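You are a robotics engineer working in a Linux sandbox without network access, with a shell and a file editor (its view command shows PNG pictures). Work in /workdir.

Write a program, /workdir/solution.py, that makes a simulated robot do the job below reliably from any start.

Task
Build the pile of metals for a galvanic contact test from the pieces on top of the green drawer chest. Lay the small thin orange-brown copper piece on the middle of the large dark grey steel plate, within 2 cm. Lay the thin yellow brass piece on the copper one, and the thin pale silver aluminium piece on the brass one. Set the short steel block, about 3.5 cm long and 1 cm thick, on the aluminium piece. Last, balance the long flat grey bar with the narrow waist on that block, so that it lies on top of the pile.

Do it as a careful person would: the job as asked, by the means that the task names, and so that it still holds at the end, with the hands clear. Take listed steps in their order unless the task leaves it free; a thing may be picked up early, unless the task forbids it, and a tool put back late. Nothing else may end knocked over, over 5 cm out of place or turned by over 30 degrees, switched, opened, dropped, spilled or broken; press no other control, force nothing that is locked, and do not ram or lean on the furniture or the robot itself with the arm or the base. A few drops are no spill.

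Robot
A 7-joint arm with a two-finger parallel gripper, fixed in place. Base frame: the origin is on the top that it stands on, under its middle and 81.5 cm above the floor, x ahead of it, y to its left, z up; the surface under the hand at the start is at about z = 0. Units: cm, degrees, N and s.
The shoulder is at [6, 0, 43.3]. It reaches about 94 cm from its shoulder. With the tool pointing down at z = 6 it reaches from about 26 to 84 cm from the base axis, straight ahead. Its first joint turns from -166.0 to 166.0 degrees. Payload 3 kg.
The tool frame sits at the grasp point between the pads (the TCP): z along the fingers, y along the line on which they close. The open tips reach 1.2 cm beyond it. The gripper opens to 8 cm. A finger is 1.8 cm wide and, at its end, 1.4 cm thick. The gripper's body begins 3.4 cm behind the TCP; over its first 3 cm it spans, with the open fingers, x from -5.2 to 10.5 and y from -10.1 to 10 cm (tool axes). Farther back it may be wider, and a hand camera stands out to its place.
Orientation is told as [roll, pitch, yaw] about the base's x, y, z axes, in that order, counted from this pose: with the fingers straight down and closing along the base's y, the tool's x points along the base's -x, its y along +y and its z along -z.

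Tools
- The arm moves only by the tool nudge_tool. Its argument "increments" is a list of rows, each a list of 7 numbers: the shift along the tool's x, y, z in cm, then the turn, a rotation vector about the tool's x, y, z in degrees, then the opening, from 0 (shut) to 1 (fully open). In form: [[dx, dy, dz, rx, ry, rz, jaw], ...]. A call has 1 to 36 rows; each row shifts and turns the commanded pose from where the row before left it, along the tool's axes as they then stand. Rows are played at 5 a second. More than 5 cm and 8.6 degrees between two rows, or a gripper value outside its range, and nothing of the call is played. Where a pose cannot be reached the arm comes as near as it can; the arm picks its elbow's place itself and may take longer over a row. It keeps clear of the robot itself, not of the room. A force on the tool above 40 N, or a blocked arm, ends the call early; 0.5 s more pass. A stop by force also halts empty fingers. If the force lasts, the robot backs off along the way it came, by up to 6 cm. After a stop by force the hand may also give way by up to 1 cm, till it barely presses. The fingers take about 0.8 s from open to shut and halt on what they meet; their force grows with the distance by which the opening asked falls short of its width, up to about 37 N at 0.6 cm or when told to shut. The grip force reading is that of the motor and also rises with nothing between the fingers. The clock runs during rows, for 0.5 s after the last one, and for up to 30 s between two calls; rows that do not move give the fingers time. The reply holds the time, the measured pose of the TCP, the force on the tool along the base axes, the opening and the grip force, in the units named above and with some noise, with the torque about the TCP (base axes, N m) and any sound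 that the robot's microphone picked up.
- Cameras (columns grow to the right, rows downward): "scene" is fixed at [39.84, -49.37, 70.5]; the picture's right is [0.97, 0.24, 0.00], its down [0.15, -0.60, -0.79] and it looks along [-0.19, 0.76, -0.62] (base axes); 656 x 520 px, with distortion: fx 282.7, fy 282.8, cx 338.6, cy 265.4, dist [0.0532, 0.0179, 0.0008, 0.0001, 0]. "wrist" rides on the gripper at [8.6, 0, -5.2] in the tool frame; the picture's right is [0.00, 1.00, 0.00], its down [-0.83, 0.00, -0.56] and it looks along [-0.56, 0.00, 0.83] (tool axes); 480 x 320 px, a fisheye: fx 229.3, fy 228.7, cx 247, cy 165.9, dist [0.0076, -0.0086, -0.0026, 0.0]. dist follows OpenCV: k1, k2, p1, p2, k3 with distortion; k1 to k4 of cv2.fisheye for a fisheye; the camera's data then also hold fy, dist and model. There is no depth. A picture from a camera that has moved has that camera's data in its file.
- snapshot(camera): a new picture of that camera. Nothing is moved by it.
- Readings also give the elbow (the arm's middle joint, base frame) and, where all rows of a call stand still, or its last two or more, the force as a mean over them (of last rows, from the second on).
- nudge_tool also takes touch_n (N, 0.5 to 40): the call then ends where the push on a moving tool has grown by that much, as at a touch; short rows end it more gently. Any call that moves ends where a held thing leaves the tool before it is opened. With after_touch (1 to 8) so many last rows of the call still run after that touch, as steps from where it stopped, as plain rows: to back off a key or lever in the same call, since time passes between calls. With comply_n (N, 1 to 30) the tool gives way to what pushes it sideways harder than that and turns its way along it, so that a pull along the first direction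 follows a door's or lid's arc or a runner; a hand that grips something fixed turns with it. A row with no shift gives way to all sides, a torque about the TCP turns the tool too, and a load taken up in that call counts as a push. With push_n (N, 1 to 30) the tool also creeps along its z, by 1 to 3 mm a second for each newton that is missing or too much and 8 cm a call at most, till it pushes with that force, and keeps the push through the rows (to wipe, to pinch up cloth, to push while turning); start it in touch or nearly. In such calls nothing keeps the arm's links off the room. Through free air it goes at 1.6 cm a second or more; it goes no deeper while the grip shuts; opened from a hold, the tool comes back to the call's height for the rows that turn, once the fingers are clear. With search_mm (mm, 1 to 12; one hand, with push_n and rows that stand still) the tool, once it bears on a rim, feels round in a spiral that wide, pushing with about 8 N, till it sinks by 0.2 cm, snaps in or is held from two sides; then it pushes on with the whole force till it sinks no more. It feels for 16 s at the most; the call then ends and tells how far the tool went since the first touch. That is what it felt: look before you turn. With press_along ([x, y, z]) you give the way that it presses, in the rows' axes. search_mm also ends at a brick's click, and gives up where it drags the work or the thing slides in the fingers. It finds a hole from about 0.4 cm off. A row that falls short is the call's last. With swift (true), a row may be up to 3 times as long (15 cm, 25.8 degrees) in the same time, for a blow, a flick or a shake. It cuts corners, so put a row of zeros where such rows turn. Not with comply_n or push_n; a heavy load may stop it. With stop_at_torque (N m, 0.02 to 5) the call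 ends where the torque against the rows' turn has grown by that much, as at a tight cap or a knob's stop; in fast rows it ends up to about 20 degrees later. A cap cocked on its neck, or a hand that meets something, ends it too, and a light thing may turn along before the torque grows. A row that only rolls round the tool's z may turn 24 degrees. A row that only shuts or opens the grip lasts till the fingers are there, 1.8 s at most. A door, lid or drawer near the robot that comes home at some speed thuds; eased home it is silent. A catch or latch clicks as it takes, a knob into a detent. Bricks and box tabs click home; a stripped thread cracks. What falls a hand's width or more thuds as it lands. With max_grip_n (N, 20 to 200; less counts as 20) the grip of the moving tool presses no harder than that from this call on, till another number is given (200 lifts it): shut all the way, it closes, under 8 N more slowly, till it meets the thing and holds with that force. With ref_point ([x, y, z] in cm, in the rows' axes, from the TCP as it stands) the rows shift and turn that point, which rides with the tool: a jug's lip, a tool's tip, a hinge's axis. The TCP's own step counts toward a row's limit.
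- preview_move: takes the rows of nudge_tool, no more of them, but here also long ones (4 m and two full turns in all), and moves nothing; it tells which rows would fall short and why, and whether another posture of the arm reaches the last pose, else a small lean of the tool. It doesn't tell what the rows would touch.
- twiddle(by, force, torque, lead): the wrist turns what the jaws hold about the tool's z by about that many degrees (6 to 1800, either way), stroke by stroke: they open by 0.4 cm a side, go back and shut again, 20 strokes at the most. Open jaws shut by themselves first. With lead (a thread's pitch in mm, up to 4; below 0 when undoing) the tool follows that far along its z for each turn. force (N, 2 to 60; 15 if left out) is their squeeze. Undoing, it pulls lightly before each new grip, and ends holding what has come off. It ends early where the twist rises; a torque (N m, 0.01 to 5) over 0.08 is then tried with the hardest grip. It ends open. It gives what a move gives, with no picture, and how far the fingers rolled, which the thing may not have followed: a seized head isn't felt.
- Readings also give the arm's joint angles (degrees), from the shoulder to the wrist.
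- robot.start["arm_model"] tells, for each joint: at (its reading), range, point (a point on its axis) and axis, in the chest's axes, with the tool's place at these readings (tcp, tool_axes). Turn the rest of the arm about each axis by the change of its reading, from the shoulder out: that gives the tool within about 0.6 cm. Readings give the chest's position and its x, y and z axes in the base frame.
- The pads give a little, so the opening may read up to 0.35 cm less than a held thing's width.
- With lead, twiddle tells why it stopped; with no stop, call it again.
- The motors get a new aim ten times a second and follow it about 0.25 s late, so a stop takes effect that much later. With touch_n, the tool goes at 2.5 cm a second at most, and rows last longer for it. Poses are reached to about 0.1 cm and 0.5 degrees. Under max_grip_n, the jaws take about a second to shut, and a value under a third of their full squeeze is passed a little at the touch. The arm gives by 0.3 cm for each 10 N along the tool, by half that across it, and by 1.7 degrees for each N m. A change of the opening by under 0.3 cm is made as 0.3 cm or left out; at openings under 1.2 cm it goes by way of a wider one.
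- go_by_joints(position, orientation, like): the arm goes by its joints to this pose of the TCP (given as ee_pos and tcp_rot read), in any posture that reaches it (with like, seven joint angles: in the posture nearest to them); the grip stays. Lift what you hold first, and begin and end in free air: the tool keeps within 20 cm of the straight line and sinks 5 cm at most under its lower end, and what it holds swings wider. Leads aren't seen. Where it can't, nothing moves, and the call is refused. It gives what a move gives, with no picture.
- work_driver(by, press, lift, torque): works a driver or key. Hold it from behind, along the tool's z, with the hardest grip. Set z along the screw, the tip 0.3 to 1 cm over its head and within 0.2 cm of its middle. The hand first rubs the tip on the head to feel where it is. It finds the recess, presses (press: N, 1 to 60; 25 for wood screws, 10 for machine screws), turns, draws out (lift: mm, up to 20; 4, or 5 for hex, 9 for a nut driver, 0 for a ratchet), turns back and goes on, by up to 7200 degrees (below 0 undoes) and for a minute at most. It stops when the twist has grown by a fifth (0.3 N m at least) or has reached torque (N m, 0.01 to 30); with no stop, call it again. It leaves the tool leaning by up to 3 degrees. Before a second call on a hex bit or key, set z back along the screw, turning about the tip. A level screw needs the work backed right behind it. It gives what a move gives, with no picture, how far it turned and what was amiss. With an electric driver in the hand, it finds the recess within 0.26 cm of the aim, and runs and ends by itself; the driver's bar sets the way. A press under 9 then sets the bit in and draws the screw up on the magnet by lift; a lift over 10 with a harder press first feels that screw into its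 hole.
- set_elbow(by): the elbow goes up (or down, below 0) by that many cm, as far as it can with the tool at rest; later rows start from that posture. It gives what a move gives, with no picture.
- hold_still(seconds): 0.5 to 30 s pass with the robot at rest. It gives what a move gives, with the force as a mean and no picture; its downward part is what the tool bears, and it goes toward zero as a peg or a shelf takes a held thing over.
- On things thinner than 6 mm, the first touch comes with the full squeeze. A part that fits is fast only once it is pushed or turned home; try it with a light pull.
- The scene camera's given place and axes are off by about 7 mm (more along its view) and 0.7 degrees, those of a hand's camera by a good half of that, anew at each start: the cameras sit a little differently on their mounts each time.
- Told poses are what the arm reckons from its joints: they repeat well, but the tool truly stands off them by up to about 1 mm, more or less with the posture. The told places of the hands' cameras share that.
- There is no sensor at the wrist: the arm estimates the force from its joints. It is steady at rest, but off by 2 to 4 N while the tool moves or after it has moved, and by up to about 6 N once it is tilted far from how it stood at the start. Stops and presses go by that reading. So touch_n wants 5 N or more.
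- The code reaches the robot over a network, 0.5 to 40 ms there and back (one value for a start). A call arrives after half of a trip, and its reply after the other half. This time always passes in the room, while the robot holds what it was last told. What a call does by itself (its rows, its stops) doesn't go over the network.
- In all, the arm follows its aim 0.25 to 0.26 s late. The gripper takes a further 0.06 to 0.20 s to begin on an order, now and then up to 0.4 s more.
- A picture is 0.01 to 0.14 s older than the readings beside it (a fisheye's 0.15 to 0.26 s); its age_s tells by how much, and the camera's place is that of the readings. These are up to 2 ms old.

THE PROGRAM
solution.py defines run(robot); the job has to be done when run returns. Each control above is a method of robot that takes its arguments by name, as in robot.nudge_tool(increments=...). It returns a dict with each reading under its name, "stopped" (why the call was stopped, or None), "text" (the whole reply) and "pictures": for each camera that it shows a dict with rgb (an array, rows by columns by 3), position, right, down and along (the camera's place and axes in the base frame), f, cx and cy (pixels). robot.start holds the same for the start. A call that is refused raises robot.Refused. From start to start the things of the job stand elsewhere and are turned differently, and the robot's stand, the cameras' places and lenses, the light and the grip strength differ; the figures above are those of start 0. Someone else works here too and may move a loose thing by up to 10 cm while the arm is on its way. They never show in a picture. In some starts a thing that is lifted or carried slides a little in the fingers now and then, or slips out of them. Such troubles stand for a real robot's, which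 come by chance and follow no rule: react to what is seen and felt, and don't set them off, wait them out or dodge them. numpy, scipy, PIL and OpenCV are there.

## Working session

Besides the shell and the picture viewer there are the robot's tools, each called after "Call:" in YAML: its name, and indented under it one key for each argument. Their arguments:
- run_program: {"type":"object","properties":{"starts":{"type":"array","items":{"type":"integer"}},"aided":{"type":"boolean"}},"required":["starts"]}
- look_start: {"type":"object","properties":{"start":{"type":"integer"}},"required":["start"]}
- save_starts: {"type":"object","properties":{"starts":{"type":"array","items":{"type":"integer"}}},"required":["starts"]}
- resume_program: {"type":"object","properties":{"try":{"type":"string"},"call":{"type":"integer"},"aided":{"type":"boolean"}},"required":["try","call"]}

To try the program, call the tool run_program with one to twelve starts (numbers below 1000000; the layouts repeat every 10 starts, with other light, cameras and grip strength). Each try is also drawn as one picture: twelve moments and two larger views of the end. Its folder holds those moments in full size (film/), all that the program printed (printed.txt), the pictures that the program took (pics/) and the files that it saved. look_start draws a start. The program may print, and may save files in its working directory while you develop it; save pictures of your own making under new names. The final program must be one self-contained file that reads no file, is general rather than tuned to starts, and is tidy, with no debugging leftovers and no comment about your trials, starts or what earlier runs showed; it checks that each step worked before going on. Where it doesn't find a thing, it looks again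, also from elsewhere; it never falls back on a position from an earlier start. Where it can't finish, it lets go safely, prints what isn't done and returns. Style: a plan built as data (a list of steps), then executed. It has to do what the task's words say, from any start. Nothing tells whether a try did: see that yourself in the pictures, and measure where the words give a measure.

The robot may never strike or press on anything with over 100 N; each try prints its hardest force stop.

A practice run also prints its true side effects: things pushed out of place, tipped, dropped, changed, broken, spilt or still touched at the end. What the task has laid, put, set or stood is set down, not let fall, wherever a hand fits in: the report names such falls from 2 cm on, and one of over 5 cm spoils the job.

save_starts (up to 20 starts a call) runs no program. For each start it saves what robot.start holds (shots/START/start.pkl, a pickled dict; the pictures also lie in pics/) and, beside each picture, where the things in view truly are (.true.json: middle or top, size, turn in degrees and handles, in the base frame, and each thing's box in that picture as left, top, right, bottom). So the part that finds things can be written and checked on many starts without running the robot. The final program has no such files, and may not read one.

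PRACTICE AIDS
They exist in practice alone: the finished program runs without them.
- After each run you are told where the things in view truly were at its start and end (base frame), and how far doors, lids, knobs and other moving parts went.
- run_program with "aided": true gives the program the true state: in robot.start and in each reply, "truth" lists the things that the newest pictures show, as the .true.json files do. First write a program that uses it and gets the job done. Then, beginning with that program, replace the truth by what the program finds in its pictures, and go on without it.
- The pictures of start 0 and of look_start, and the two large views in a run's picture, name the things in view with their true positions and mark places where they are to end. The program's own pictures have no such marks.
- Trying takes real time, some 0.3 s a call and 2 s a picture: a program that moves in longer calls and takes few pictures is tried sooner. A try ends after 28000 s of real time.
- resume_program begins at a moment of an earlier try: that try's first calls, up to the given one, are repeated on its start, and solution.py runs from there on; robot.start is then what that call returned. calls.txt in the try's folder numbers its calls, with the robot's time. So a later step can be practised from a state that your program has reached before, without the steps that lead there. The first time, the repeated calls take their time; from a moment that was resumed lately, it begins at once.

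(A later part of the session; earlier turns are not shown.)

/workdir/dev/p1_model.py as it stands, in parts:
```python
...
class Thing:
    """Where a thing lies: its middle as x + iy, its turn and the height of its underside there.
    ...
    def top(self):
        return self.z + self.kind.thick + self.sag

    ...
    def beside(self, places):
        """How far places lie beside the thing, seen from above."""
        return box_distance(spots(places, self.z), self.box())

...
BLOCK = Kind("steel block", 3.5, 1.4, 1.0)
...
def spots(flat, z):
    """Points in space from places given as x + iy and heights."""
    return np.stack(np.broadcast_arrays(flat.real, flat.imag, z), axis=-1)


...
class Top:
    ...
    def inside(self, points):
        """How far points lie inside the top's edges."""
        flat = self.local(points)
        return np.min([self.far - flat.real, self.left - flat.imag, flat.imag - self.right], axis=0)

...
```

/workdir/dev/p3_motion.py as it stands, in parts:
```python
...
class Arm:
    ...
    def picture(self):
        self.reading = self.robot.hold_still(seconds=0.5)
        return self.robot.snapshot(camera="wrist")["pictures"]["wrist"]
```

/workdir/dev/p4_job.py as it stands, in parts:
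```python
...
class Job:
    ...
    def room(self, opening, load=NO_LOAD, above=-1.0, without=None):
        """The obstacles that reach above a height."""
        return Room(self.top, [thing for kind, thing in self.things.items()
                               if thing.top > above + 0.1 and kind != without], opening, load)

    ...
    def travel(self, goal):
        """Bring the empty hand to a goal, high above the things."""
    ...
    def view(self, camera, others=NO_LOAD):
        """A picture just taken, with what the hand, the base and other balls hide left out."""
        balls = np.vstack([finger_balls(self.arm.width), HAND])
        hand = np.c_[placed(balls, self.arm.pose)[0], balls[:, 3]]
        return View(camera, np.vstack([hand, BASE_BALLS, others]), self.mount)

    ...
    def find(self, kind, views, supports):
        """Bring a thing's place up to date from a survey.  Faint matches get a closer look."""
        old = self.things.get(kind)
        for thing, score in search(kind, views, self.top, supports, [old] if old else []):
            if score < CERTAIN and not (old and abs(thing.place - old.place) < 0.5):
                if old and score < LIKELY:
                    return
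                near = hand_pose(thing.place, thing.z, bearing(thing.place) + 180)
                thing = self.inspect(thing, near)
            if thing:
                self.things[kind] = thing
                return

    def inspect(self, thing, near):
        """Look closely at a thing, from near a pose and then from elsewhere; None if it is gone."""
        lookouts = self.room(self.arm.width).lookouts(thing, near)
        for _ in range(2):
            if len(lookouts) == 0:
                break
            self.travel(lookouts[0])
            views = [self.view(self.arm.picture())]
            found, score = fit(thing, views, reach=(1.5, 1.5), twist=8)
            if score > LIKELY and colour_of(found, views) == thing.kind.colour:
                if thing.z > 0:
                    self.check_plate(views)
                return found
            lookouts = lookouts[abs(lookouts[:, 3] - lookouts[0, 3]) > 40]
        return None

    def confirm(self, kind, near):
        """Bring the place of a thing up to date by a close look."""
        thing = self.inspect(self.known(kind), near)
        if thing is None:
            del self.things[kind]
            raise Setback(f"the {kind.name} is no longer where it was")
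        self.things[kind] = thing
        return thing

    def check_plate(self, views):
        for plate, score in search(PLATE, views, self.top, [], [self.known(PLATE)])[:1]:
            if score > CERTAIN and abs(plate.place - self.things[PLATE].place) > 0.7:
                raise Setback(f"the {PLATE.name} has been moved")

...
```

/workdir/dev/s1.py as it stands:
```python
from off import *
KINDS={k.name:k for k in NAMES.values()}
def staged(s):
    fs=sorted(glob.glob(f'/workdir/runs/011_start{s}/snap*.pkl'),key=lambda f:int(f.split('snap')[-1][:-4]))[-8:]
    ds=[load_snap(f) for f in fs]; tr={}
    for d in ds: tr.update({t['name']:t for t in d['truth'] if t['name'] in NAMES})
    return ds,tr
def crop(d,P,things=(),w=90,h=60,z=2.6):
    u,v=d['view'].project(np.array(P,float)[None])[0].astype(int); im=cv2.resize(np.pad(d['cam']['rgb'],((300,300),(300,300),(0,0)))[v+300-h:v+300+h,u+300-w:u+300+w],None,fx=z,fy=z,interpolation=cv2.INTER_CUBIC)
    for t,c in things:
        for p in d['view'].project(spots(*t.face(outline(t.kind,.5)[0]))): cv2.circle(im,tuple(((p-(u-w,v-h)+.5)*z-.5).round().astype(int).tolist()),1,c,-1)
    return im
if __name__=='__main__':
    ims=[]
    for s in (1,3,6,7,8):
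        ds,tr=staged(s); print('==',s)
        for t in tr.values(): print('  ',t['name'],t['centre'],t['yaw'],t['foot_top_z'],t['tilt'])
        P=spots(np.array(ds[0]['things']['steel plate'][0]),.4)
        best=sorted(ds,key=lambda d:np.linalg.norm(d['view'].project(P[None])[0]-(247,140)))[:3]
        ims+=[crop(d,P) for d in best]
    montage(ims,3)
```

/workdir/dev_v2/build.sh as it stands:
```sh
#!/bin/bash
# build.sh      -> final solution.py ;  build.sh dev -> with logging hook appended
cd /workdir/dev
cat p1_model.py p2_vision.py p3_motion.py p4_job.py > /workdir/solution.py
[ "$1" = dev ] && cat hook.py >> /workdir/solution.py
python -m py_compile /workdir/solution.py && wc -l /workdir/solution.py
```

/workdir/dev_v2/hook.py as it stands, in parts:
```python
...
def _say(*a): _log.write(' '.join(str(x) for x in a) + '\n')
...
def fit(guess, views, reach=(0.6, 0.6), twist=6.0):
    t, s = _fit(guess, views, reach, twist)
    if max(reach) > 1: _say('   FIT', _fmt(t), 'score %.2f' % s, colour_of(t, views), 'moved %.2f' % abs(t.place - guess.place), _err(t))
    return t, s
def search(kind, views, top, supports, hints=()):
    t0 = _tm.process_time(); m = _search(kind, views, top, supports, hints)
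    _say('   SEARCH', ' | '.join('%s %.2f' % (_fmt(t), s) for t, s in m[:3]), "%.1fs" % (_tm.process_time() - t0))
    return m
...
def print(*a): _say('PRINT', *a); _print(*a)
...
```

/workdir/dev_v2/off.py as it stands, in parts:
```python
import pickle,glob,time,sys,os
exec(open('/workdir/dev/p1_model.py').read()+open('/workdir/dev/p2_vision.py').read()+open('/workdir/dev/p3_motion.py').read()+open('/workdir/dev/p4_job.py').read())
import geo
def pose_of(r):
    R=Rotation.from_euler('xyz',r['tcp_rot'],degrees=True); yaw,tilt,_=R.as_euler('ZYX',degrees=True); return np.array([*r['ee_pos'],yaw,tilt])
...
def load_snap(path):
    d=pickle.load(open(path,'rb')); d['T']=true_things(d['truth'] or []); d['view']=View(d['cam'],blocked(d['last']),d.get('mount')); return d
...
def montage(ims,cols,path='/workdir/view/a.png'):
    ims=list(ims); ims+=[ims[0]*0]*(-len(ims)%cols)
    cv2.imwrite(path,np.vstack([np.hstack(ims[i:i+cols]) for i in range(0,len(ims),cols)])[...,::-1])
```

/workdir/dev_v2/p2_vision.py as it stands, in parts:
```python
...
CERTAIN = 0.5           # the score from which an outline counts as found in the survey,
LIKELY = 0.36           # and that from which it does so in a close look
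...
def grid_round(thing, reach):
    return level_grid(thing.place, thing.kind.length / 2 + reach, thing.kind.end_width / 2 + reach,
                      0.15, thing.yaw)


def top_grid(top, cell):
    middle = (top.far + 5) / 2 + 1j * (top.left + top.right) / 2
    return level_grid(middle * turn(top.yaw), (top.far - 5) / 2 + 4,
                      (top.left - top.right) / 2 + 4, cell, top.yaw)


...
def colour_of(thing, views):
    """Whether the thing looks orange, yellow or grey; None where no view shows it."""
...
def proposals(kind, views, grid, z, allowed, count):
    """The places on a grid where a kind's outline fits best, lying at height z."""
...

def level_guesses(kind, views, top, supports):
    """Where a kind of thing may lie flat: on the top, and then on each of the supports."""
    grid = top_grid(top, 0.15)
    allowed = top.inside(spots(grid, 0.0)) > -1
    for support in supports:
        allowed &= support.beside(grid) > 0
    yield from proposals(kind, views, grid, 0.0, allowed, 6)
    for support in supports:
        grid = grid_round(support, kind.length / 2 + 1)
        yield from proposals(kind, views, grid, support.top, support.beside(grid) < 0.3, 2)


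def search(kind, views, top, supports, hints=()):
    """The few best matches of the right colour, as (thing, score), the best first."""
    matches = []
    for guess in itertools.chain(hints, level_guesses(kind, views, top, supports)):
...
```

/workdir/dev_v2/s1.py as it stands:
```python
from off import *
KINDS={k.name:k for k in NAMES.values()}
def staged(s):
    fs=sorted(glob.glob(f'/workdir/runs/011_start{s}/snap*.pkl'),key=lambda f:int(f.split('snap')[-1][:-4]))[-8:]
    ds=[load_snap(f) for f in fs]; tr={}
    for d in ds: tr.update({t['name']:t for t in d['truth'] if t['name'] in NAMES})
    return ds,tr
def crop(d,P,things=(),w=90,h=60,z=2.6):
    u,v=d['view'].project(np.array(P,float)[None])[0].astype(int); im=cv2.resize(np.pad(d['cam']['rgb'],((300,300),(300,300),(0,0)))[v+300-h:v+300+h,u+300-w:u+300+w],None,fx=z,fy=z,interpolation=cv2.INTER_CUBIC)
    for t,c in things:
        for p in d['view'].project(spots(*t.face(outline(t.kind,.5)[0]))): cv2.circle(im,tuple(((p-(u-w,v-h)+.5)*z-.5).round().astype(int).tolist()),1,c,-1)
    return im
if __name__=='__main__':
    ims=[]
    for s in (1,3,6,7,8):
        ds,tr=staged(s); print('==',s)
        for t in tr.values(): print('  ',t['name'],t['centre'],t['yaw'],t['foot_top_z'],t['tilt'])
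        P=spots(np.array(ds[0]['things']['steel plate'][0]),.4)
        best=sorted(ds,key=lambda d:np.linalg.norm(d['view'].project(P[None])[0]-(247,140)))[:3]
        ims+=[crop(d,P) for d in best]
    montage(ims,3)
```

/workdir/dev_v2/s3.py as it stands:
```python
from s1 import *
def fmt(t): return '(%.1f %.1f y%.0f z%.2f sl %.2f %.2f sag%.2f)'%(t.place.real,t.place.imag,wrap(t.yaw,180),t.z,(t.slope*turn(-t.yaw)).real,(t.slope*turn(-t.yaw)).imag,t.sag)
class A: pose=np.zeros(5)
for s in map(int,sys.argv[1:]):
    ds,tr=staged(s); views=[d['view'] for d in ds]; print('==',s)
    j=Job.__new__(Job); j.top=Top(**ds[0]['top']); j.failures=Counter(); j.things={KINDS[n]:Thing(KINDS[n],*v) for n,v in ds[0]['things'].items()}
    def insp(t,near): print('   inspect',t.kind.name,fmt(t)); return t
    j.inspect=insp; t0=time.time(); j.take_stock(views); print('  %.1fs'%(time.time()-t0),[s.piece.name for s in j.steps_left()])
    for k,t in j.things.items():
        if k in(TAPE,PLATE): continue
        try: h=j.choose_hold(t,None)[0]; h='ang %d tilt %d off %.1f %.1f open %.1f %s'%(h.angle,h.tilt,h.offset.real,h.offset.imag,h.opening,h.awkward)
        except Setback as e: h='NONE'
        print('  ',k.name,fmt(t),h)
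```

```bash
cd /workdir/dev; cat > ev2.sh <<'EOF'
#!/bin/bash
grep -E "PRINT|HOLD|FIT|SEARCH|leant|SET|STOCK" ../runs/$1/log.txt | grep -v -E "SEARCH steel p|STOCK (steel p|tape)" | sed -E 's/np\.(float64|complex128)//g; s/([0-9]\.[0-9]{2})[0-9]+/\1/g; s/height=[^,]*, //; s/ \| [^|]*\) 0\.[0-9]+ [0-9.]+s$//; s/(SET [^)]*\)).*/\1/; s/Hold\(|span=[^,]*, //g' | uniq | cut -c1-${2:-125}
EOF
chmod +x ev2.sh; ./ev2.sh 017_start3 | grep -v STOCK; echo; ./ev2.sh 016_start8 | grep -v STOCK | sed -n '14,40p'
```

```text
   SEARCH flat ba(27.57 12.04 y251.7 z0.80) 0.55 | flat ba(27.30 11.25 y251.7 z0.80) 0.32
   SEARCH steel b(29.29 8.92 y72.4 z1.40) 0.29 | steel b(29.62 9.05 y72.4 z1.70) 0.29
   FIT steel b(29.31 9.05 y-107.6 z1.70) score 0.44 grey moved 0.69 
HOLD flat bar angle=180, tilt=0, offset=(-6.3+0j), opening=(4.2), awkward=True) [0. 0. 3. 0. 0.]
   FIT flat ba(27.43 12.16 y251.5 z0.80) score 0.82 grey moved 0.18 
HOLD flat bar angle=180, tilt=0, offset=(-6.3+0j), opening=(4.2), awkward=True) [0. 0. 3. 0. 0.]
PRINT Looking again: the flat bar needs a better grip.
SET flat ba(46.85 19.06 y-108.1 z0.00)
   SEARCH flat ba(46.94 19.10 y-107.9 z0.00) 0.79 0.1s
   SEARCH steel b(29.54 9.06 y-107.6 z1.70) 0.43 | steel b(29.55 9.06 y71.9 z1.70) 0.43
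   FIT steel b(30.80 8.85 y-106.8 z1.70) score 0.53 grey moved 1.27 
PRINT Looking again: the steel block lies off the middle of the aluminium piece.
   SEARCH flat ba(46.97 19.07 y-107.9 z0.00) 0.78 0.1s
   SEARCH steel b(29.25 8.90 y72.8 z1.40) 0.38 | steel b(29.61 9.09 y72.8 z1.70) 0.36
   FIT steel b(29.07 9.00 y72.4 z1.40) score 0.71 grey moved 0.21 
   SEARCH alumini(29.48 9.37 y73.7 z1.40) 0.44 | alumini(29.50 9.36 y73.7 z1.40) 0.43
   FIT alumini(29.26 9.45 y73.7 z1.40) score 0.45 grey moved 0.23 
HOLD steel block angle=0, tilt=8, offset=(0.32+0j), opening=0.0, awkward=True) [0. 0. 3. 0. 0.]
   FIT steel b(29.73 9.39 y70.6 z1.40) score 0.29 grey moved 0.77 
   FIT steel b(28.42 10.20 y71.9 z1.40) score 0.37 grey moved 1.36 
HOLD steel block angle=0, tilt=8, offset=(0.32+0j), opening=0.0, awkward=True) [0. 0. 3. 0. 0.]
PRINT Looking again: the steel block had to be slid out into the open.
   SEARCH flat ba(46.95 19.08 y-107.9 z0.00) 0.77 0.1s
   SEARCH steel b(29.83 11.32 y72.4 z1.70) 0.43 | steel b(29.60 11.38 y72.4 z1.40) 0.37
   FIT steel b(29.65 11.42 y72.4 z1.70) score 0.51 grey moved 0.21 
   FIT alumini(29.26 9.49 y74.1 z1.40) score 0.56 grey moved 0.25 
HOLD steel block angle=0, tilt=0, offset=(0j), opening=(3.4), awkward=False) [0. 0. 3. 0. 0.]
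   FIT steel b(29.76 11.50 y72.4 z1.70) score 0.79 grey moved 0.13 
HOLD steel block angle=0, tilt=0, offset=(0j), opening=(3.4), awkward=False) [0. 0. 3. 0. 0.]
   FIT steel b(29.32 9.43 y74.1 z3.66) score 0.66 grey moved 0.14 
SET steel b(29.48 9.37 y74.1 z1.70)
   FIT steel b(29.92 9.55 y73.7 z1.70) score 0.46 grey moved 0.48 
PRINT The steel block lies on the aluminium piece.
HOLD flat bar angle=180, tilt=0, offset=(0j), opening=(3.25), awkward=False) [0. 0. 3. 0. 0.]
   FIT flat ba(46.88 19.05 y-108.1 z0.00) score 0.76 grey moved 0.08 
HOLD flat bar angle=180, tilt=0, offset=(0j), opening=(3.25), awkward=False) [0. 0. 3. 0. 0.]
   FIT flat ba(30.05 9.86 y-106.2 z3.54) score 0.55 grey moved 0.42 
SET flat ba(29.92 9.55 y-106.3 z2.70)
   FIT flat ba(29.88 9.31 y-106.3 z2.70) score 0.77 grey moved 0.25 
PRINT The flat bar lies on the steel block.
   SEARCH flat ba(29.98 9.18 y-106.1 z2.70) 0.65 0.6s

HOLD flat bar angle=270, tilt=-8, offset=(-0.32+0j), opening=0.0, awkward=True) [0. 0. 3. 0. 0.]
PRINT Looking again: the flat bar had to be slid out into the open.
   SEARCH flat ba(22.71 46.86 y214.6 z0.00) 0.69 | flat ba(23.36 47.32 y214.6 z0.00) 0.40
   SEARCH steel b(23.57 39.63 y-146.9 z1.70) 0.44 | steel b(23.57 39.63 y-146.5 z1.70) 0.44
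   FIT steel b(23.59 39.74 y-145.6 z1.70) score 0.58 grey moved 0.11 
HOLD flat bar angle=180, tilt=0, offset=(-6.3+0j), opening=(4.2), awkward=True) [0. 0. 3. 0. 0.]
   FIT flat ba(22.72 46.85 y214.6 z0.00) score 0.83 grey moved 0.02 
HOLD flat bar angle=180, tilt=0, offset=(-6.3+0j), opening=(4.2), awkward=True) [0. 0. 3. 0. 0.]
PRINT Looking again: the flat bar needs a better grip.
SET flat ba(34.07 54.41 y-145.6 z0.00)
   SEARCH flat ba(33.95 54.48 y-145.2 z0.00) 0.68 0.1s
   SEARCH steel b(23.56 39.67 y-145.6 z1.70) 0.47 | steel b(23.55 39.66 y-145.6 z1.70) 0.47
   FIT steel b(23.65 39.66 y-146.5 z1.70) score 0.76 grey moved 0.09 
HOLD flat bar angle=180, tilt=0, offset=(0j), opening=(3.25), awkward=False) [0. 0. 3. 0. 0.]
   FIT flat ba(33.92 54.42 y-145.2 z0.00) score 0.85 grey moved 0.07 
HOLD flat bar angle=180, tilt=0, offset=(0j), opening=(3.25), awkward=False) [0. 0. 3. 0. 0.]
   FIT flat ba(23.48 39.77 y-146.3 z3.57) score 0.73 grey moved 0.09 
SET flat ba(23.56 39.67 y-146.5 z2.70)
   FIT flat ba(23.51 39.75 y-147.0 z2.70) score 0.74 grey moved 0.09 
PRINT The flat bar lies on the steel block.
   SEARCH flat ba(23.56 39.79 y-147.0 z2.70) 0.61 0.5s
```

```bash
cd /workdir/dev; cat > s4.py <<'EOF'
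from s1 import *
import re
run=sys.argv[1]; pat=sys.argv[2]
ims=[]; n=None
for l in open(f'/workdir/runs/{run}/log.txt'):
    m=re.match(r'(\d+) snapshot',l)
    if m: n=int(m[1])
    m=re.match(r'\s+FIT '+pat+r'.*?\(([-\d.]+) ([-\d.]+) y([-\d.]+) z([-\d.]+).*score ([\d.]+)',l)
    if m and 0<float(m[4])<3:
        d=load_snap(f'/workdir/runs/{run}/snap{n:03d}.pkl'); kind=[k for k in KINDS.values() if k.name.startswith(pat)][0]
        t=Thing(kind,complex(float(m[1]),float(m[2])),float(m[3]),float(m[4]))
        im=crop(d,spots(np.array(t.place),t.top),[(t,(0,255,0))],w=75,h=60,z=2.6); cv2.putText(im,'%d %s'%(n,m[5]),(5,20),0,.7,(255,255,0),2); ims.append(im)
        print(n,pose_of(d['last']).round(1),d['view'].position.round(1))
montage(ims,4)
EOF
python s4.py 017_start3 "steel b"
```

```text
35 [ 38.9   9.4   9.6 180.    0. ] [48.   9.3 15.8]
101 [ 3.960e+01  6.600e+00  9.600e+00 -1.649e+02  1.000e-01] [48.4  8.9 15.8]
138 [  33.    10.3    9.3 -159.1   -0.2] [41.6 13.6 15.4]
147 [29.9 11.9  9.2 72.4 -0.1] [27.   3.1 15.4]
150 [31.8 10.5  9.3 27.6  0.3] [23.5  6.2 15.4]
194 [  29.9   11.4    9.6 -154.7    0. ] [38.2 15.3 15.8]
203 [29.7 11.3  9.7 72.2  0.1] [26.8  2.5 15.8]
221 [30.3 12.2  9.6 74.2  0. ] [27.7  3.4 15.7]
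```

View /workdir/view/a.png

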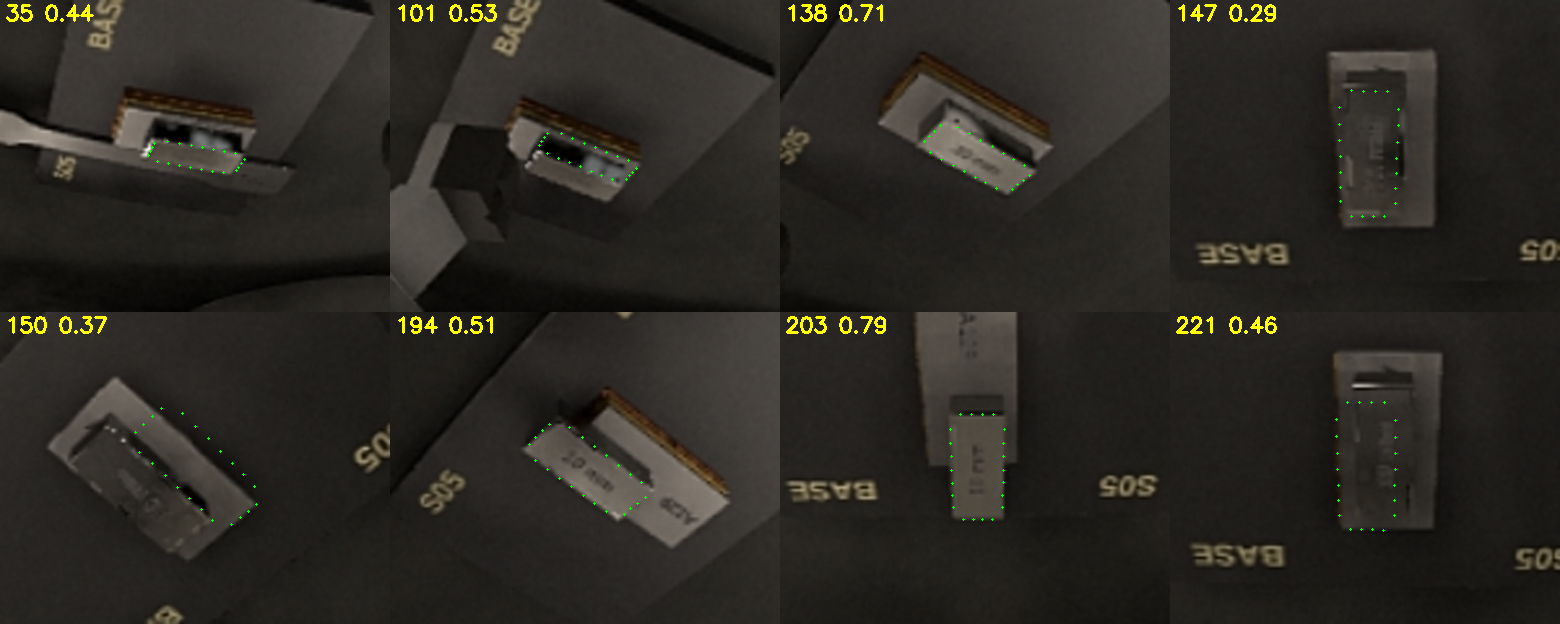

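```bash
cd /workdir/dev; cat > s5.py <<'EOF'
from s1 import *
D={n:load_snap(f'/workdir/runs/017_start3/snap{n:03d}.pkl')['view'] for n in (35,101,138,147,150,221)}
def t(ns,tr):
    v=[D[n] for n in ns]; a,sa=fit(tr,v,(.3,.3),4); b,sb=fit(tr,v,(1.5,1.5),8)
    print(ns,'near %.2f d%.2f  wide %.2f d%.2f'%(sa,abs(a.place-tr.place),sb,abs(b.place-tr.place)))
tr=Thing(BLOCK,29.6+9.15j,72,1.7)
for ns in ([35],[101],[138],[147],[150],[101,138],[101,147],[147,150],[138,147],[101,150],[101,147,150],[101,138,147]): t(ns,tr)
t([221],Thing(BLOCK,29.48+9.3j,74,1.7))
# scores of a block that is not there: aluminium on top
for run,n,p,y in (('017_start3',197,29.5+9.45j,74),):
    pass
import re
for run in ('015_start105','015_start108','015_start109','019_start6'):
    n=None
    for l in open(f'/workdir/runs/{run}/log.txt'):
        m=re.match(r'(\d+) snapshot',l)
        if m: n=int(m[1])
        m=re.match(r'\s+FIT alumini.*?\(([-\d.]+) ([-\d.]+) y([-\d.]+) z1.40',l)
        if m:
            D[n]=load_snap(f'/workdir/runs/{run}/snap{n:03d}.pkl')['view']; print('absent',end=' '); t([n],Thing(BLOCK,complex(float(m[1]),float(m[2])),float(m[3]),1.7))
EOF
python s5.py
```

```text
[35] near 0.40 d0.31  wide 0.44 d1.28
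[101] near 0.52 d0.37  wide 0.55 d0.37
[138] near 0.81 d0.24  wide 0.82 d0.24
[147] near 0.28 d0.14  wide 0.30 d1.06
[150] near 0.44 d0.22  wide 0.37 d0.66
[101, 138] near 0.61 d0.27  wide 0.62 d0.27
[101, 147] near 0.33 d0.28  wide 0.34 d0.28
[147, 150] near 0.32 d0.21  wide 0.33 d0.21
[138, 147] near 0.52 d0.23  wide 0.53 d0.23
[101, 150] near 0.34 d0.36  wide 0.35 d0.36
[101, 147, 150] near 0.29 d0.12  wide 0.30 d0.33
[101, 138, 147] near 0.47 d0.24  wide 0.48 d0.24
[221] near 0.45 d0.50  wide 0.43 d0.74
absent [164] near 0.33 d0.47  wide 0.33 d0.47
absent [229] near 0.31 d0.13  wide 0.31 d0.13
absent [115] near 0.20 d0.29  wide 0.38 d0.64
absent [179] near 0.24 d0.49  wide 0.33 d0.55
absent [266] near 0.35 d0.13  wide 0.34 d0.13
absent [451] near 0.38 d0.49  wide 0.38 d0.49
```

```bash
cd /workdir/dev; python - <<'EOF'
s=open('p4_job.py').read()
a=s.index('    def inspect(self'); b=s.index('    def confirm(self')
s=s[:a]+'''    def inspect(self, thing, near):
        """Look closely at a thing, from near a pose and in doubt from elsewhere; None if it is gone.

        It takes a clearly better match to believe that the thing has shifted.
        """
        lookouts = self.room(self.arm.width).lookouts(thing, near)
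        best, best_score = None, LIKELY
        for _ in range(3):
            if len(lookouts) == 0 or best_score > CERTAIN:
                break
            self.travel(lookouts[0])
            views = [self.view(self.arm.picture())]
            for reach, twist, handicap in ((0.15, 4, 0.0), (1.5, 8, 0.15)):
                found, score = fit(thing, views, (reach, reach), twist)
                if score - handicap > best_score and colour_of(found, views) == thing.kind.colour:
                    best, best_score = found, score - handicap
            if thing.z > 0:
                self.check_plate(views)
            lookouts = lookouts[abs(lookouts[:, 3] - lookouts[0, 3]) > 60]
        return best

'''+s[b:]
open('p4_job.py','w').write(s)
s=open('p2_vision.py').read()
a=s.index('def level_guesses'); b=s.index('def search')
s=s[:a]+'''def level_guesses(kind, views, top, supports):
    """Where a kind of thing may lie flat: on the top, and then on each of the supports."""
    def uncovered(grid, z):
        return np.all([other.beside(grid) > 0 for other in supports if other.top > z + 0.1], axis=0)

    grid = top_grid(top, 0.15)
    allowed = (top.inside(spots(grid, 0.0)) > -1) & uncovered(grid, 0.0)
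    yield from proposals(kind, views, grid, 0.0, allowed, 6)
    for support in supports:
        grid = grid_round(support, kind.length / 2 + 1)
        allowed = (support.beside(grid) < 0.3) & uncovered(grid, support.top)
        yield from proposals(kind, views, grid, support.top, allowed, 2)


'''+s[b:]
open('p2_vision.py','w').write(s)
s=open('hook.py').read()
s=s.replace("if max(reach) > 1: _say(","if max(reach) > 1 or max(reach) < .2: _say(").replace("'   FIT'","'   FIT' if max(reach) > 1 else '   NEAR'")
open('hook.py','w').write(s)
EOF
python s3.py 1 3 6 7 8 | grep -E "==|\[|inspect"
```

```text
== 1
   inspect flat bar (51.5 20.3 y74 z0.96 sl 0.07 0.09 sag0.60)
   inspect steel block (53.5 17.2 y-86 z1.70 sl 0.00 -0.00 sag0.00)
  7.8s ['steel block', 'flat bar']
== 3
  7.3s ['flat bar']
== 6
  7.0s ['copper piece', 'brass piece', 'aluminium piece', 'steel block', 'flat bar']
== 7
  4.9s ['brass piece', 'aluminium piece', 'steel block', 'flat bar']
== 8
  7.8s ['steel block', 'flat bar']
```

```bash
cd /workdir/dev; python - <<'EOF'
s=open('p4_job.py').read()
s=s.replace('''            if score < CERTAIN and not (old and abs(thing.place - old.place) < 0.5):
                if old and score < LIKELY:
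                    return
''','''            if old and score < LIKELY:
                return
            if score < CERTAIN and not (old and abs(thing.place - old.place) < 0.3):
''')
open('p4_job.py','w').write(s)
EOF
python fake.py 0 4 | tail -1; ./build.sh dev; cp *.py *.sh ../dev_v2/
```

```text
(96, 8.060777425765991)
1523 /workdir/solution.py
```

Call:
run_program:
  starts: [200,201,203,204,205,206,207,208,209]

```text
start 200: the program ran to its end; ended at 379 s after 289 calls; force stops 0; side effects: none; picture: runs/020_start200/film.png
truly, at the start (base frame, cm): copper coupon middle [48.1, 35.9, 0.2], turned -45.0 degrees; mould base plate middle [8.6, 35.6, 0.4], turned -3.0 degrees; brass coupon middle [36.3, 20.1, 0.2], turned -119.0 degrees; aluminium coupon middle [26.6, 9.1, 0.2], turned -99.0 degrees; gauge block middle [15.2, 45.6, 0.5], turned 49.0 degrees; tensile bar middle [34.1, 44.6, 0.2], turned 142.0 degrees; tape measure middle [24.4, 48.2, 3.3], turned 144.0 degrees; specimen archive drawer A2 middle [46.3, 39.4, -11.1], slid to 0.0 (shut 0.0, open 33.5)
truly, at the end (base frame, cm): mould base plate middle [8.6, 35.6, 0.4], turned -3.0 degrees; aluminium coupon middle [8.5, 35.7, 1.5], turned 178.0 degrees; tensile bar middle [8.6, 35.8, 2.9], turned 178.0 degrees; tape measure middle [24.4, 48.2, 3.3], turned 144.0 degrees; specimen archive drawer A2 middle [46.3, 39.4, -11.1], slid to 0.0 (shut 0.0, open 33.5)
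truly, parts that move: specimen archive drawer A2 slides from 0 (shut) to 335 (open) mm: 0 at the start, 0 to 0 on the way, 0 at the end; specimen archive drawer A1 slides from 0 (shut) to 335 (open) mm: 0 at the start, 0 to 0 on the way, 0 at the end; specimen archive drawer A3 slides from 0 (shut) to 335 (open) mm: 0 at the start, 0 to 0 on the way, 0 at the end; specimen archive drawer A4 slides from 0 (shut) to 335 (open) mm: 0 at the start, 0 to 0 on the way, 0 at the end; specimen archive drawer A6 slides from 0 (shut) to 335 (open) mm: 0 at the start, 0 to 0 on the way, 0 at the end; specimen archive drawer A5 slides from 0 (shut) to 335 (open) mm: 0 at the start, 0 to 0 on the way, 0 at the end
The copper piece lies on the steel plate.
The brass piece lies on the copper piece.
The aluminium piece lies on the brass piece.
Looking again: the steel block needs a better grip.
The steel block lies on the aluminium piece.
The flat bar lies on the steel block.

start 201: the program ran to its end; ended at 282 s after 223 calls; force stops 0; side effects: none; picture: runs/020_start201/film.png
truly, at the start (base frame, cm): copper coupon middle [34.4, -8.3, 0.2], turned -90.0 degrees; mould base plate middle [52.5, 16.8, 0.4], turned 171.0 degrees; brass coupon middle [46.0, -8.8, 0.2], turned -146.0 degrees; aluminium coupon middle [35.7, 12.1, 0.2], turned -32.0 degrees; gauge block middle [25.7, -5.1, 0.5], turned 143.0 degrees; tensile bar middle [63.4, -7.8, 0.2], turned -46.0 degrees; tape measure middle [72.6, -12.7, 3.3], turned -43.0 degrees; specimen archive drawer A2 middle [60.6, -4.9, -11.1], slid to 0.0 (shut 0.0, open 33.5)
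truly, at the end (base frame, cm): mould base plate middle [52.5, 16.8, 0.4], turned 171.0 degrees; brass coupon middle [52.5, 16.7, 1.2], turned -100.0 degrees; aluminium coupon middle [52.5, 16.8, 1.5], turned -100.0 degrees; gauge block middle [52.5, 16.8, 2.2], turned 80.0 degrees; tensile bar middle [52.4, 17.0, 2.9], turned 80.0 degrees; tape measure middle [72.6, -12.7, 3.3], turned -43.0 degrees; specimen archive drawer A2 middle [60.6, -4.9, -11.1], slid to 0.0 (shut 0.0, open 33.5)
truly, parts that move: specimen archive drawer A2 slides from 0 (shut) to 335 (open) mm: 0 at the start, 0 to 0 on the way, 0 at the end; specimen archive drawer A4 slides from 0 (shut) to 335 (open) mm: 0 at the start, 0 to 0 on the way, 0 at the end; specimen archive drawer A1 slides from 0 (shut) to 335 (open) mm: 0 at the start, 0 to 0 on the way, 0 at the end; specimen archive drawer A3 slides from 0 (shut) to 335 (open) mm: 0 at the start, 0 to 0 on the way, 0 at the end; specimen archive drawer A6 slides from 0 (shut) to 335 (open) mm: 0 at the start, 0 to 0 on the way, 0 at the end
The copper piece lies on the steel plate.
The brass piece lies on the copper piece.
The aluminium piece lies on the brass piece.
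The steel block lies on the aluminium piece.
The flat bar lies on the steel block.

start 203: the program ran to its end; ended at 877 s after 669 calls; force stops 0; side effects: none; picture: runs/020_start203/film.png
truly, at the start (base frame, cm): copper coupon middle [45.7, -10.3, 0.2], turned -90.0 degrees; mould base plate middle [29.6, 9.7, 0.4], turned -17.0 degrees; brass coupon middle [30.1, -9.2, 0.2], turned -75.0 degrees; aluminium coupon middle [27.6, -1.6, 0.2], turned 3.0 degrees; gauge block middle [49.8, 24.8, 0.5], turned 45.0 degrees; tensile bar middle [60.9, 18.6, 0.2], turned 37.0 degrees; tape measure middle [67.0, 27.1, 3.3], turned 39.0 degrees
truly, at the end (base frame, cm): copper coupon middle [29.5, 9.9, 1.0], turned 163.0 degrees; mould base plate middle [29.6, 9.7, 0.4], turned -17.0 degrees; brass coupon middle [29.5, 9.8, 1.3], turned 163.0 degrees; aluminium coupon middle [18.3, 1.7, 0.2], turned 5.0 degrees; gauge block middle [49.8, 24.8, 0.5], turned 45.0 degrees; tensile bar middle [60.9, 18.6, 0.2], turned 37.0 degrees; tape measure middle [67.0, 27.1, 3.3], turned 39.0 degrees; specimen archive drawer A2 middle [60.6, 0.2, -11.1], slid to 0.0 (shut 0.0, open 33.5)
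truly, parts that move: specimen archive drawer A2 slides from 0 (shut) to 335 (open) mm: 0 at the start, 0 to 0 on the way, 0 at the end; specimen archive drawer A1 slides from 0 (shut) to 335 (open) mm: 0 at the start, 0 to 0 on the way, 0 at the end; specimen archive drawer A3 slides from 0 (shut) to 335 (open) mm: 0 at the start, 0 to 0 on the way, 0 at the end; specimen archive drawer A4 slides from 0 (shut) to 335 (open) mm: 0 at the start, 0 to 0 on the way, 0 at the end; specimen archive drawer A6 slides from 0 (shut) to 335 (open) mm: 0 at the start, 0 to 0 on the way, 0 at the end; specimen archive drawer A5 slides from 0 (shut) to 335 (open) mm: 0 at the start, 0 to 0 on the way, 0 at the end
The copper piece lies on the steel plate.
The brass piece lies on the copper piece.
Looking again: the fingers did not close on the aluminium piece.
Looking again: the aluminium piece is no longer where it was.
Looking again: the aluminium piece is no longer where it was.
Looking again: the aluminium piece is no longer where it was.
Looking again: the aluminium piece is no longer where it was.
Looking again: the aluminium piece is no longer where it was.
Looking again: the aluminium piece is no longer where it was.
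Looking again: the aluminium piece is no longer where it was.
Looking again: the aluminium piece is no longer where it was.
Looking again: the aluminium piece is no longer where it was.
Looking again: the aluminium piece is no longer where it was.
Looking again: the aluminium piece is no longer where it was.
Looking again: the aluminium piece is no longer where it was.
Looking again: the aluminium piece is no longer where it was.
Looking again: the aluminium piece is no longer where it was.
Looking again: the aluminium piece is no longer where it was.
Not done: the aluminium piece is not on the brass piece.
Not done: the steel block is not on the aluminium piece.
Not done: the flat bar is not on the steel block.

start 204: the program ran to its end; ended at 736 s after 598 calls; force stops 0; side effects: none; picture: runs/020_start204/film.png
truly, at the start (base frame, cm): copper coupon middle [37.6, -11.2, 0.2], turned -90.0 degrees; mould base plate middle [43.6, 20.9, 0.4], turned -147.0 degrees; brass coupon middle [29.0, -15.6, 0.2], turned 134.0 degrees; aluminium coupon middle [26.9, -1.6, 0.2], turned 146.0 degrees; gauge block middle [27.0, 22.1, 0.5], turned -166.0 degrees; tensile bar middle [51.5, -4.9, 0.2], turned 161.0 degrees; tape measure middle [41.1, -4.7, 3.3], turned 164.0 degrees; specimen archive drawer A2 middle [60.6, -4.9, -11.1], slid to 0.0 (shut 0.0, open 33.5); specimen archive drawer A4 middle [60.6, -4.9, -22.5], slid to 0.0 (shut 0.0, open 33.5)
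truly, at the end (base frame, cm): mould base plate middle [43.6, 20.9, 0.4], turned -147.0 degrees; aluminium coupon middle [43.7, 21.0, 1.5], turned 103.0 degrees; gauge block middle [43.6, 21.1, 2.2], turned -168.0 degrees; tensile bar middle [43.7, 21.1, 2.9], turned 57.0 degrees; tape measure middle [41.1, -4.7, 3.3], turned 164.0 degrees; specimen archive drawer A2 middle [60.6, -4.9, -11.1], slid to 0.0 (shut 0.0, open 33.5)
truly, parts that move: specimen archive drawer A2 slides from 0 (shut) to 335 (open) mm: 0 at the start, 0 to 0 on the way, 0 at the end; specimen archive drawer A4 slides from 0 (shut) to 335 (open) mm: 0 at the start, 0 to 0 on the way, 0 at the end; specimen archive drawer A1 slides from 0 (shut) to 335 (open) mm: 0 at the start, 0 to 0 on the way, 0 at the end; specimen archive drawer A3 slides from 0 (shut) to 335 (open) mm: 0 at the start, 0 to 0 on the way, 0 at the end; specimen archive drawer A6 slides from 0 (shut) to 335 (open) mm: 0 at the start, 0 to 0 on the way, 0 at the end; specimen archive drawer A5 slides from 0 (shut) to 335 (open) mm: 0 at the start, 0 to 0 on the way, 0 at the end
Looking again: the fingers did not close on the copper piece.
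Looking again: the forearm does not get clear of the wall.
Looking again: stopped in row 5: the held thing left the tool; the commanded pose is now the measured one.
The copper piece lies on the steel plate.
Looking again: stopped in row 5: the held thing left the tool; the commanded pose is now the measured one.
Looking again: the forearm does not get clear of the wall.
The brass piece lies on the copper piece.
The aluminium piece lies on the brass piece.
The steel block lies on the aluminium piece.
The flat bar lies on the steel block.

start 205: the program ran to its end; ended at 473 s after 367 calls; force stops 0; side effects: none; picture: runs/020_start205/film.png
truly, at the start (base frame, cm): copper coupon middle [59.2, 49.4, 0.2], turned -45.0 degrees; mould base plate middle [32.1, 45.7, 0.4], turned 90.0 degrees; brass coupon middle [24.1, 17.5, 0.2], turned -96.0 degrees; aluminium coupon middle [21.6, 38.1, 0.2], turned 32.0 degrees; gauge block middle [10.6, 19.9, 0.5], turned -131.0 degrees; tensile bar middle [39.4, 61.7, 0.2], turned 163.0 degrees; tape measure middle [29.0, 61.6, 3.3], turned 166.0 degrees; specimen archive drawer A2 middle [46.3, 39.4, -11.1], slid to 0.0 (shut 0.0, open 33.5)
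truly, at the end (base frame, cm): copper coupon middle [32.2, 45.6, 0.9], turned -91.0 degrees; mould base plate middle [32.1, 45.7, 0.4], turned 90.0 degrees; aluminium coupon middle [32.2, 45.4, 1.5], turned 89.0 degrees; gauge block middle [32.3, 45.2, 2.2], turned -93.0 degrees; tensile bar middle [32.2, 45.4, 2.9], turned 87.0 degrees; tape measure middle [29.0, 61.6, 3.3], turned 166.0 degrees; specimen archive drawer A2 middle [46.3, 39.4, -11.1], slid to 0.0 (shut 0.0, open 33.5)
truly, parts that move: specimen archive drawer A2 slides from 0 (shut) to 335 (open) mm: 0 at the start, 0 to 0 on the way, 0 at the end; specimen archive drawer A4 slides from 0 (shut) to 335 (open) mm: 0 at the start, 0 to 0 on the way, 0 at the end; specimen archive drawer A1 slides from 0 (shut) to 335 (open) mm: 0 at the start, 0 to 0 on the way, 0 at the end; specimen archive drawer A3 slides from 0 (shut) to 335 (open) mm: 0 at the start, 0 to 0 on the way, 0 at the end; specimen archive drawer A6 slides from 0 (shut) to 335 (open) mm: 0 at the start, 0 to 0 on the way, 0 at the end; specimen archive drawer A5 slides from 0 (shut) to 335 (open) mm: 0 at the start, 0 to 0 on the way, 0 at the end
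The copper piece lies on the steel plate.
The brass piece lies on the copper piece.
The aluminium piece lies on the brass piece.
Looking again: the steel block needs a better grip.
Looking again: stopped in row 7: the held thing left the tool; the commanded pose is now the measured one.
The steel block lies on the aluminium piece.
The flat bar lies on the steel block.

start 206: the program ran to its end; ended at 449 s after 363 calls; force stops 0; side effects: none; picture: runs/020_start206/film.png
truly, at the start (base frame, cm): copper coupon middle [74.2, -8.8, 0.2], turned -90.0 degrees; mould base plate middle [50.7, -11.0, 0.4], turned -1.0 degrees; brass coupon middle [25.7, 2.4, 0.2], turned -34.0 degrees; aluminium coupon middle [27.6, 8.4, 0.2], turned 9.0 degrees; gauge block middle [35.4, 1.8, 0.5], turned 17.0 degrees; tensile bar middle [73.1, 13.6, 0.2], turned 57.0 degrees; specimen archive drawer A2 middle [60.6, -4.9, -11.1], slid to 0.0 (shut 0.0, open 33.5)
truly, at the end (base frame, cm): copper coupon middle [50.7, -11.0, 0.9], turned 179.0 degrees; mould base plate middle [50.7, -11.0, 0.4], turned -1.0 degrees; aluminium coupon middle [50.7, -11.0, 1.5], turned 0.0 degrees; gauge block middle [50.8, -11.0, 2.2], turned 0.0 degrees; tensile bar middle [50.7, -10.9, 2.9], turned -1.0 degrees; tape measure middle [75.8, 23.6, 3.3], turned 59.0 degrees; specimen archive drawer A2 middle [60.6, -4.9, -11.1], slid to 0.0 (shut 0.0, open 33.5)
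truly, parts that move: specimen archive drawer A2 slides from 0 (shut) to 335 (open) mm: 0 at the start, 0 to 0 on the way, 0 at the end; specimen archive drawer A4 slides from 0 (shut) to 335 (open) mm: 0 at the start, 0 to 0 on the way, 0 at the end; specimen archive drawer A6 slides from 0 (shut) to 335 (open) mm: 0 at the start, 0 to 0 on the way, 0 at the end; specimen archive drawer A1 slides from 0 (shut) to 335 (open) mm: 0 at the start, 0 to 0 on the way, 0 at the end; specimen archive drawer A3 slides from 0 (shut) to 335 (open) mm: 0 at the start, 0 to 0 on the way, 0 at the end; specimen archive drawer A5 slides from 0 (shut) to 335 (open) mm: 0 at the start, 0 to 0 on the way, 0 at the end
The copper piece lies on the steel plate.
Looking again: the fingers did not close on the brass piece.
Looking again: the arm did not get to where it was sent.
The brass piece lies on the copper piece.
The aluminium piece lies on the brass piece.
The steel block lies on the aluminium piece.
The flat bar lies on the steel block.

start 207: the program ran to its end; ended at 630 s after 539 calls; force stops 0; side effects: none; picture: runs/020_start207/film.png
truly, at the start (base frame, cm): copper coupon middle [50.6, -56.1, 0.2], turned -135.0 degrees; mould base plate middle [40.7, -20.8, 0.4], turned 142.0 degrees; brass coupon middle [5.2, -21.8, 0.2], turned -145.0 degrees; aluminium coupon middle [14.7, -34.6, 0.2], turned -140.0 degrees; gauge block middle [33.7, -32.0, 0.5], turned 169.0 degrees; tensile bar middle [54.8, -40.3, 0.2], turned 147.0 degrees; tape measure middle [44.8, -37.6, 3.3], turned 150.0 degrees; specimen archive drawer A2 middle [39.4, -46.3, -11.1], slid to 0.0 (shut 0.0, open 33.5)
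truly, at the end (base frame, cm): mould base plate middle [40.7, -20.8, 0.4], turned 142.0 degrees; aluminium coupon middle [40.7, -20.5, 1.5], turned 141.0 degrees; gauge block middle [40.7, -20.5, 2.2], turned 141.0 degrees; tensile bar middle [40.8, -20.4, 2.9], turned 141.0 degrees; tape measure middle [44.8, -37.6, 3.3], turned 150.0 degrees; specimen archive drawer A2 middle [39.4, -46.3, -11.1], slid to 0.0 (shut 0.0, open 33.5)
truly, parts that move: specimen archive drawer A2 slides from 0 (shut) to 335 (open) mm: 0 at the start, 0 to 0 on the way, 0 at the end; specimen archive drawer A4 slides from 0 (shut) to 335 (open) mm: 0 at the start, 0 to 0 on the way, 0 at the end; specimen archive drawer A6 slides from 0 (shut) to 335 (open) mm: 0 at the start, 0 to 0 on the way, 0 at the end; specimen archive drawer A1 slides from 0 (shut) to 335 (open) mm: 0 at the start, 0 to 0 on the way, 0 at the end; specimen archive drawer A3 slides from 0 (shut) to 335 (open) mm: 0 at the start, 0 to 0 on the way, 0 at the end; specimen archive drawer A5 slides from 0 (shut) to 335 (open) mm: 0 at the start, 0 to 0 on the way, 0 at the end
The copper piece lies on the steel plate.
Looking again: stopped in row 10: the held thing left the tool; the commanded pose is now the measured one.
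The brass piece lies on the copper piece.
Looking again: stopped in row 5: the held thing left the tool; the commanded pose is now the measured one.
The aluminium piece lies on the brass piece.
The steel block lies on the aluminium piece.
Looking again: stopped in row 3: the held thing left the tool; the commanded pose is now the measured one.
Looking again: the flat bar needs a better grip.
The flat bar lies on the steel block.

start 208: the program ran to its end; ended at 333 s after 269 calls; force stops 0; side effects: none; picture: runs/020_start208/film.png
truly, at the start (base frame, cm): copper coupon middle [59.0, 45.2, 0.2], turned -45.0 degrees; mould base plate middle [23.5, 39.0, 0.4], turned -146.0 degrees; brass coupon middle [43.0, 25.7, 0.2], turned -173.0 degrees; aluminium coupon middle [27.8, 3.6, 0.2], turned -92.0 degrees; gauge block middle [34.7, 26.9, 0.5], turned 176.0 degrees; tensile bar middle [44.4, 64.7, 0.2], turned -2.0 degrees; specimen archive drawer A2 middle [46.3, 39.4, -11.1], slid to 0.0 (shut 0.0, open 33.5)
truly, at the end (base frame, cm): mould base plate middle [23.5, 39.0, 0.4], turned -146.0 degrees; aluminium coupon middle [23.7, 38.9, 1.5], turned 34.0 degrees; gauge block middle [23.5, 38.9, 2.2], turned 32.0 degrees; tensile bar middle [23.5, 39.0, 2.9], turned 32.0 degrees; specimen archive drawer A2 middle [46.3, 39.4, -11.1], slid to 0.0 (shut 0.0, open 33.5); tape measure middle [54.4, 67.4, 3.3], turned 0.0 degrees
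truly, parts that move: specimen archive drawer A2 slides from 0 (shut) to 335 (open) mm: 0 at the start, 0 to 0 on the way, 0 at the end; specimen archive drawer A4 slides from 0 (shut) to 335 (open) mm: 0 at the start, 0 to 0 on the way, 0 at the end; specimen archive drawer A1 slides from 0 (shut) to 335 (open) mm: 0 at the start, 0 to 0 on the way, 0 at the end; specimen archive drawer A6 slides from 0 (shut) to 335 (open) mm: 0 at the start, 0 to 0 on the way, 0 at the end; specimen archive drawer A3 slides from 0 (shut) to 335 (open) mm: 0 at the start, 0 to 0 on the way, 0 at the end; specimen archive drawer A5 slides from 0 (shut) to 335 (open) mm: 0 at the start, 0 to 0 on the way, 0 at the end
Looking again: stopped in row 12: the held thing left the tool; the commanded pose is now the measured one.
The copper piece lies on the steel plate.
The brass piece lies on the copper piece.
The aluminium piece lies on the brass piece.
The steel block lies on the aluminium piece.
The flat bar lies on the steel block.

start 209: the program ran to its end; ended at 426 s after 344 calls; force stops 1, the hardest at 40 N; side effects: none; picture: runs/020_start209/film.png
truly, at the start (base frame, cm): copper coupon middle [39.9, -61.4, 0.2], turned -135.0 degrees; mould base plate middle [30.9, -47.0, 0.4], turned 171.0 degrees; brass coupon middle [30.8, -24.2, 0.2], turned -165.0 degrees; aluminium coupon middle [15.1, -18.8, 0.2], turned -21.0 degrees; gauge block middle [24.3, -6.9, 0.5], turned 75.0 degrees; tensile bar middle [38.0, -31.4, 0.2], turned -178.0 degrees; wiring sheet middle [56.0, 23.6, 31.9], its own corners [[60.7, 41.1, 32.1], [38.1, 22.4, 30.0], [51.8, 6.6, 28.5], [74.1, 25.0, 32.3]], 100% lying open; tape measure middle [28.2, -34.8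, 3.3], turned -176.0 degrees
truly, at the end (base frame, cm): copper coupon middle [30.9, -47.0, 0.9], turned -99.0 degrees; mould base plate middle [30.9, -47.0, 0.4], turned 171.0 degrees; aluminium coupon middle [31.1, -47.0, 1.5], turned 65.0 degrees; gauge block middle [31.0, -46.9, 2.2], turned 65.0 degrees; tensile bar middle [31.1, -46.8, 2.9], turned -113.0 degrees; tape measure middle [28.2, -34.8, 3.3], turned -176.0 degrees; specimen archive drawer A2 middle [39.4, -46.3, -11.1], slid to 0.0 (shut 0.0, open 33.5)
truly, parts that move: specimen archive drawer A2 slides from 0 (shut) to 335 (open) mm: 0 at the start, 0 to 0 on the way, 0 at the end; specimen archive drawer A4 slides from 0 (shut) to 335 (open) mm: 0 at the start, 0 to 0 on the way, 0 at the end; specimen archive drawer A6 slides from 0 (shut) to 335 (open) mm: 0 at the start, 0 to 0 on the way, 0 at the end; specimen archive drawer A1 slides from 0 (shut) to 335 (open) mm: 0 at the start, 0 to 0 on the way, 0 at the end; specimen archive drawer A3 slides from 0 (shut) to 335 (open) mm: 0 at the start, 0 to 0 on the way, 0 at the end; specimen archive drawer A5 slides from 0 (shut) to 335 (open) mm: 0 at the start, 0 to 0 on the way, 0 at the end
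The copper piece lies on the steel plate.
The brass piece lies on the copper piece.
The aluminium piece lies on the brass piece.
Looking again: the steel block needs a better grip.
The steel block lies on the aluminium piece.
The flat bar lies on the steel block.
```

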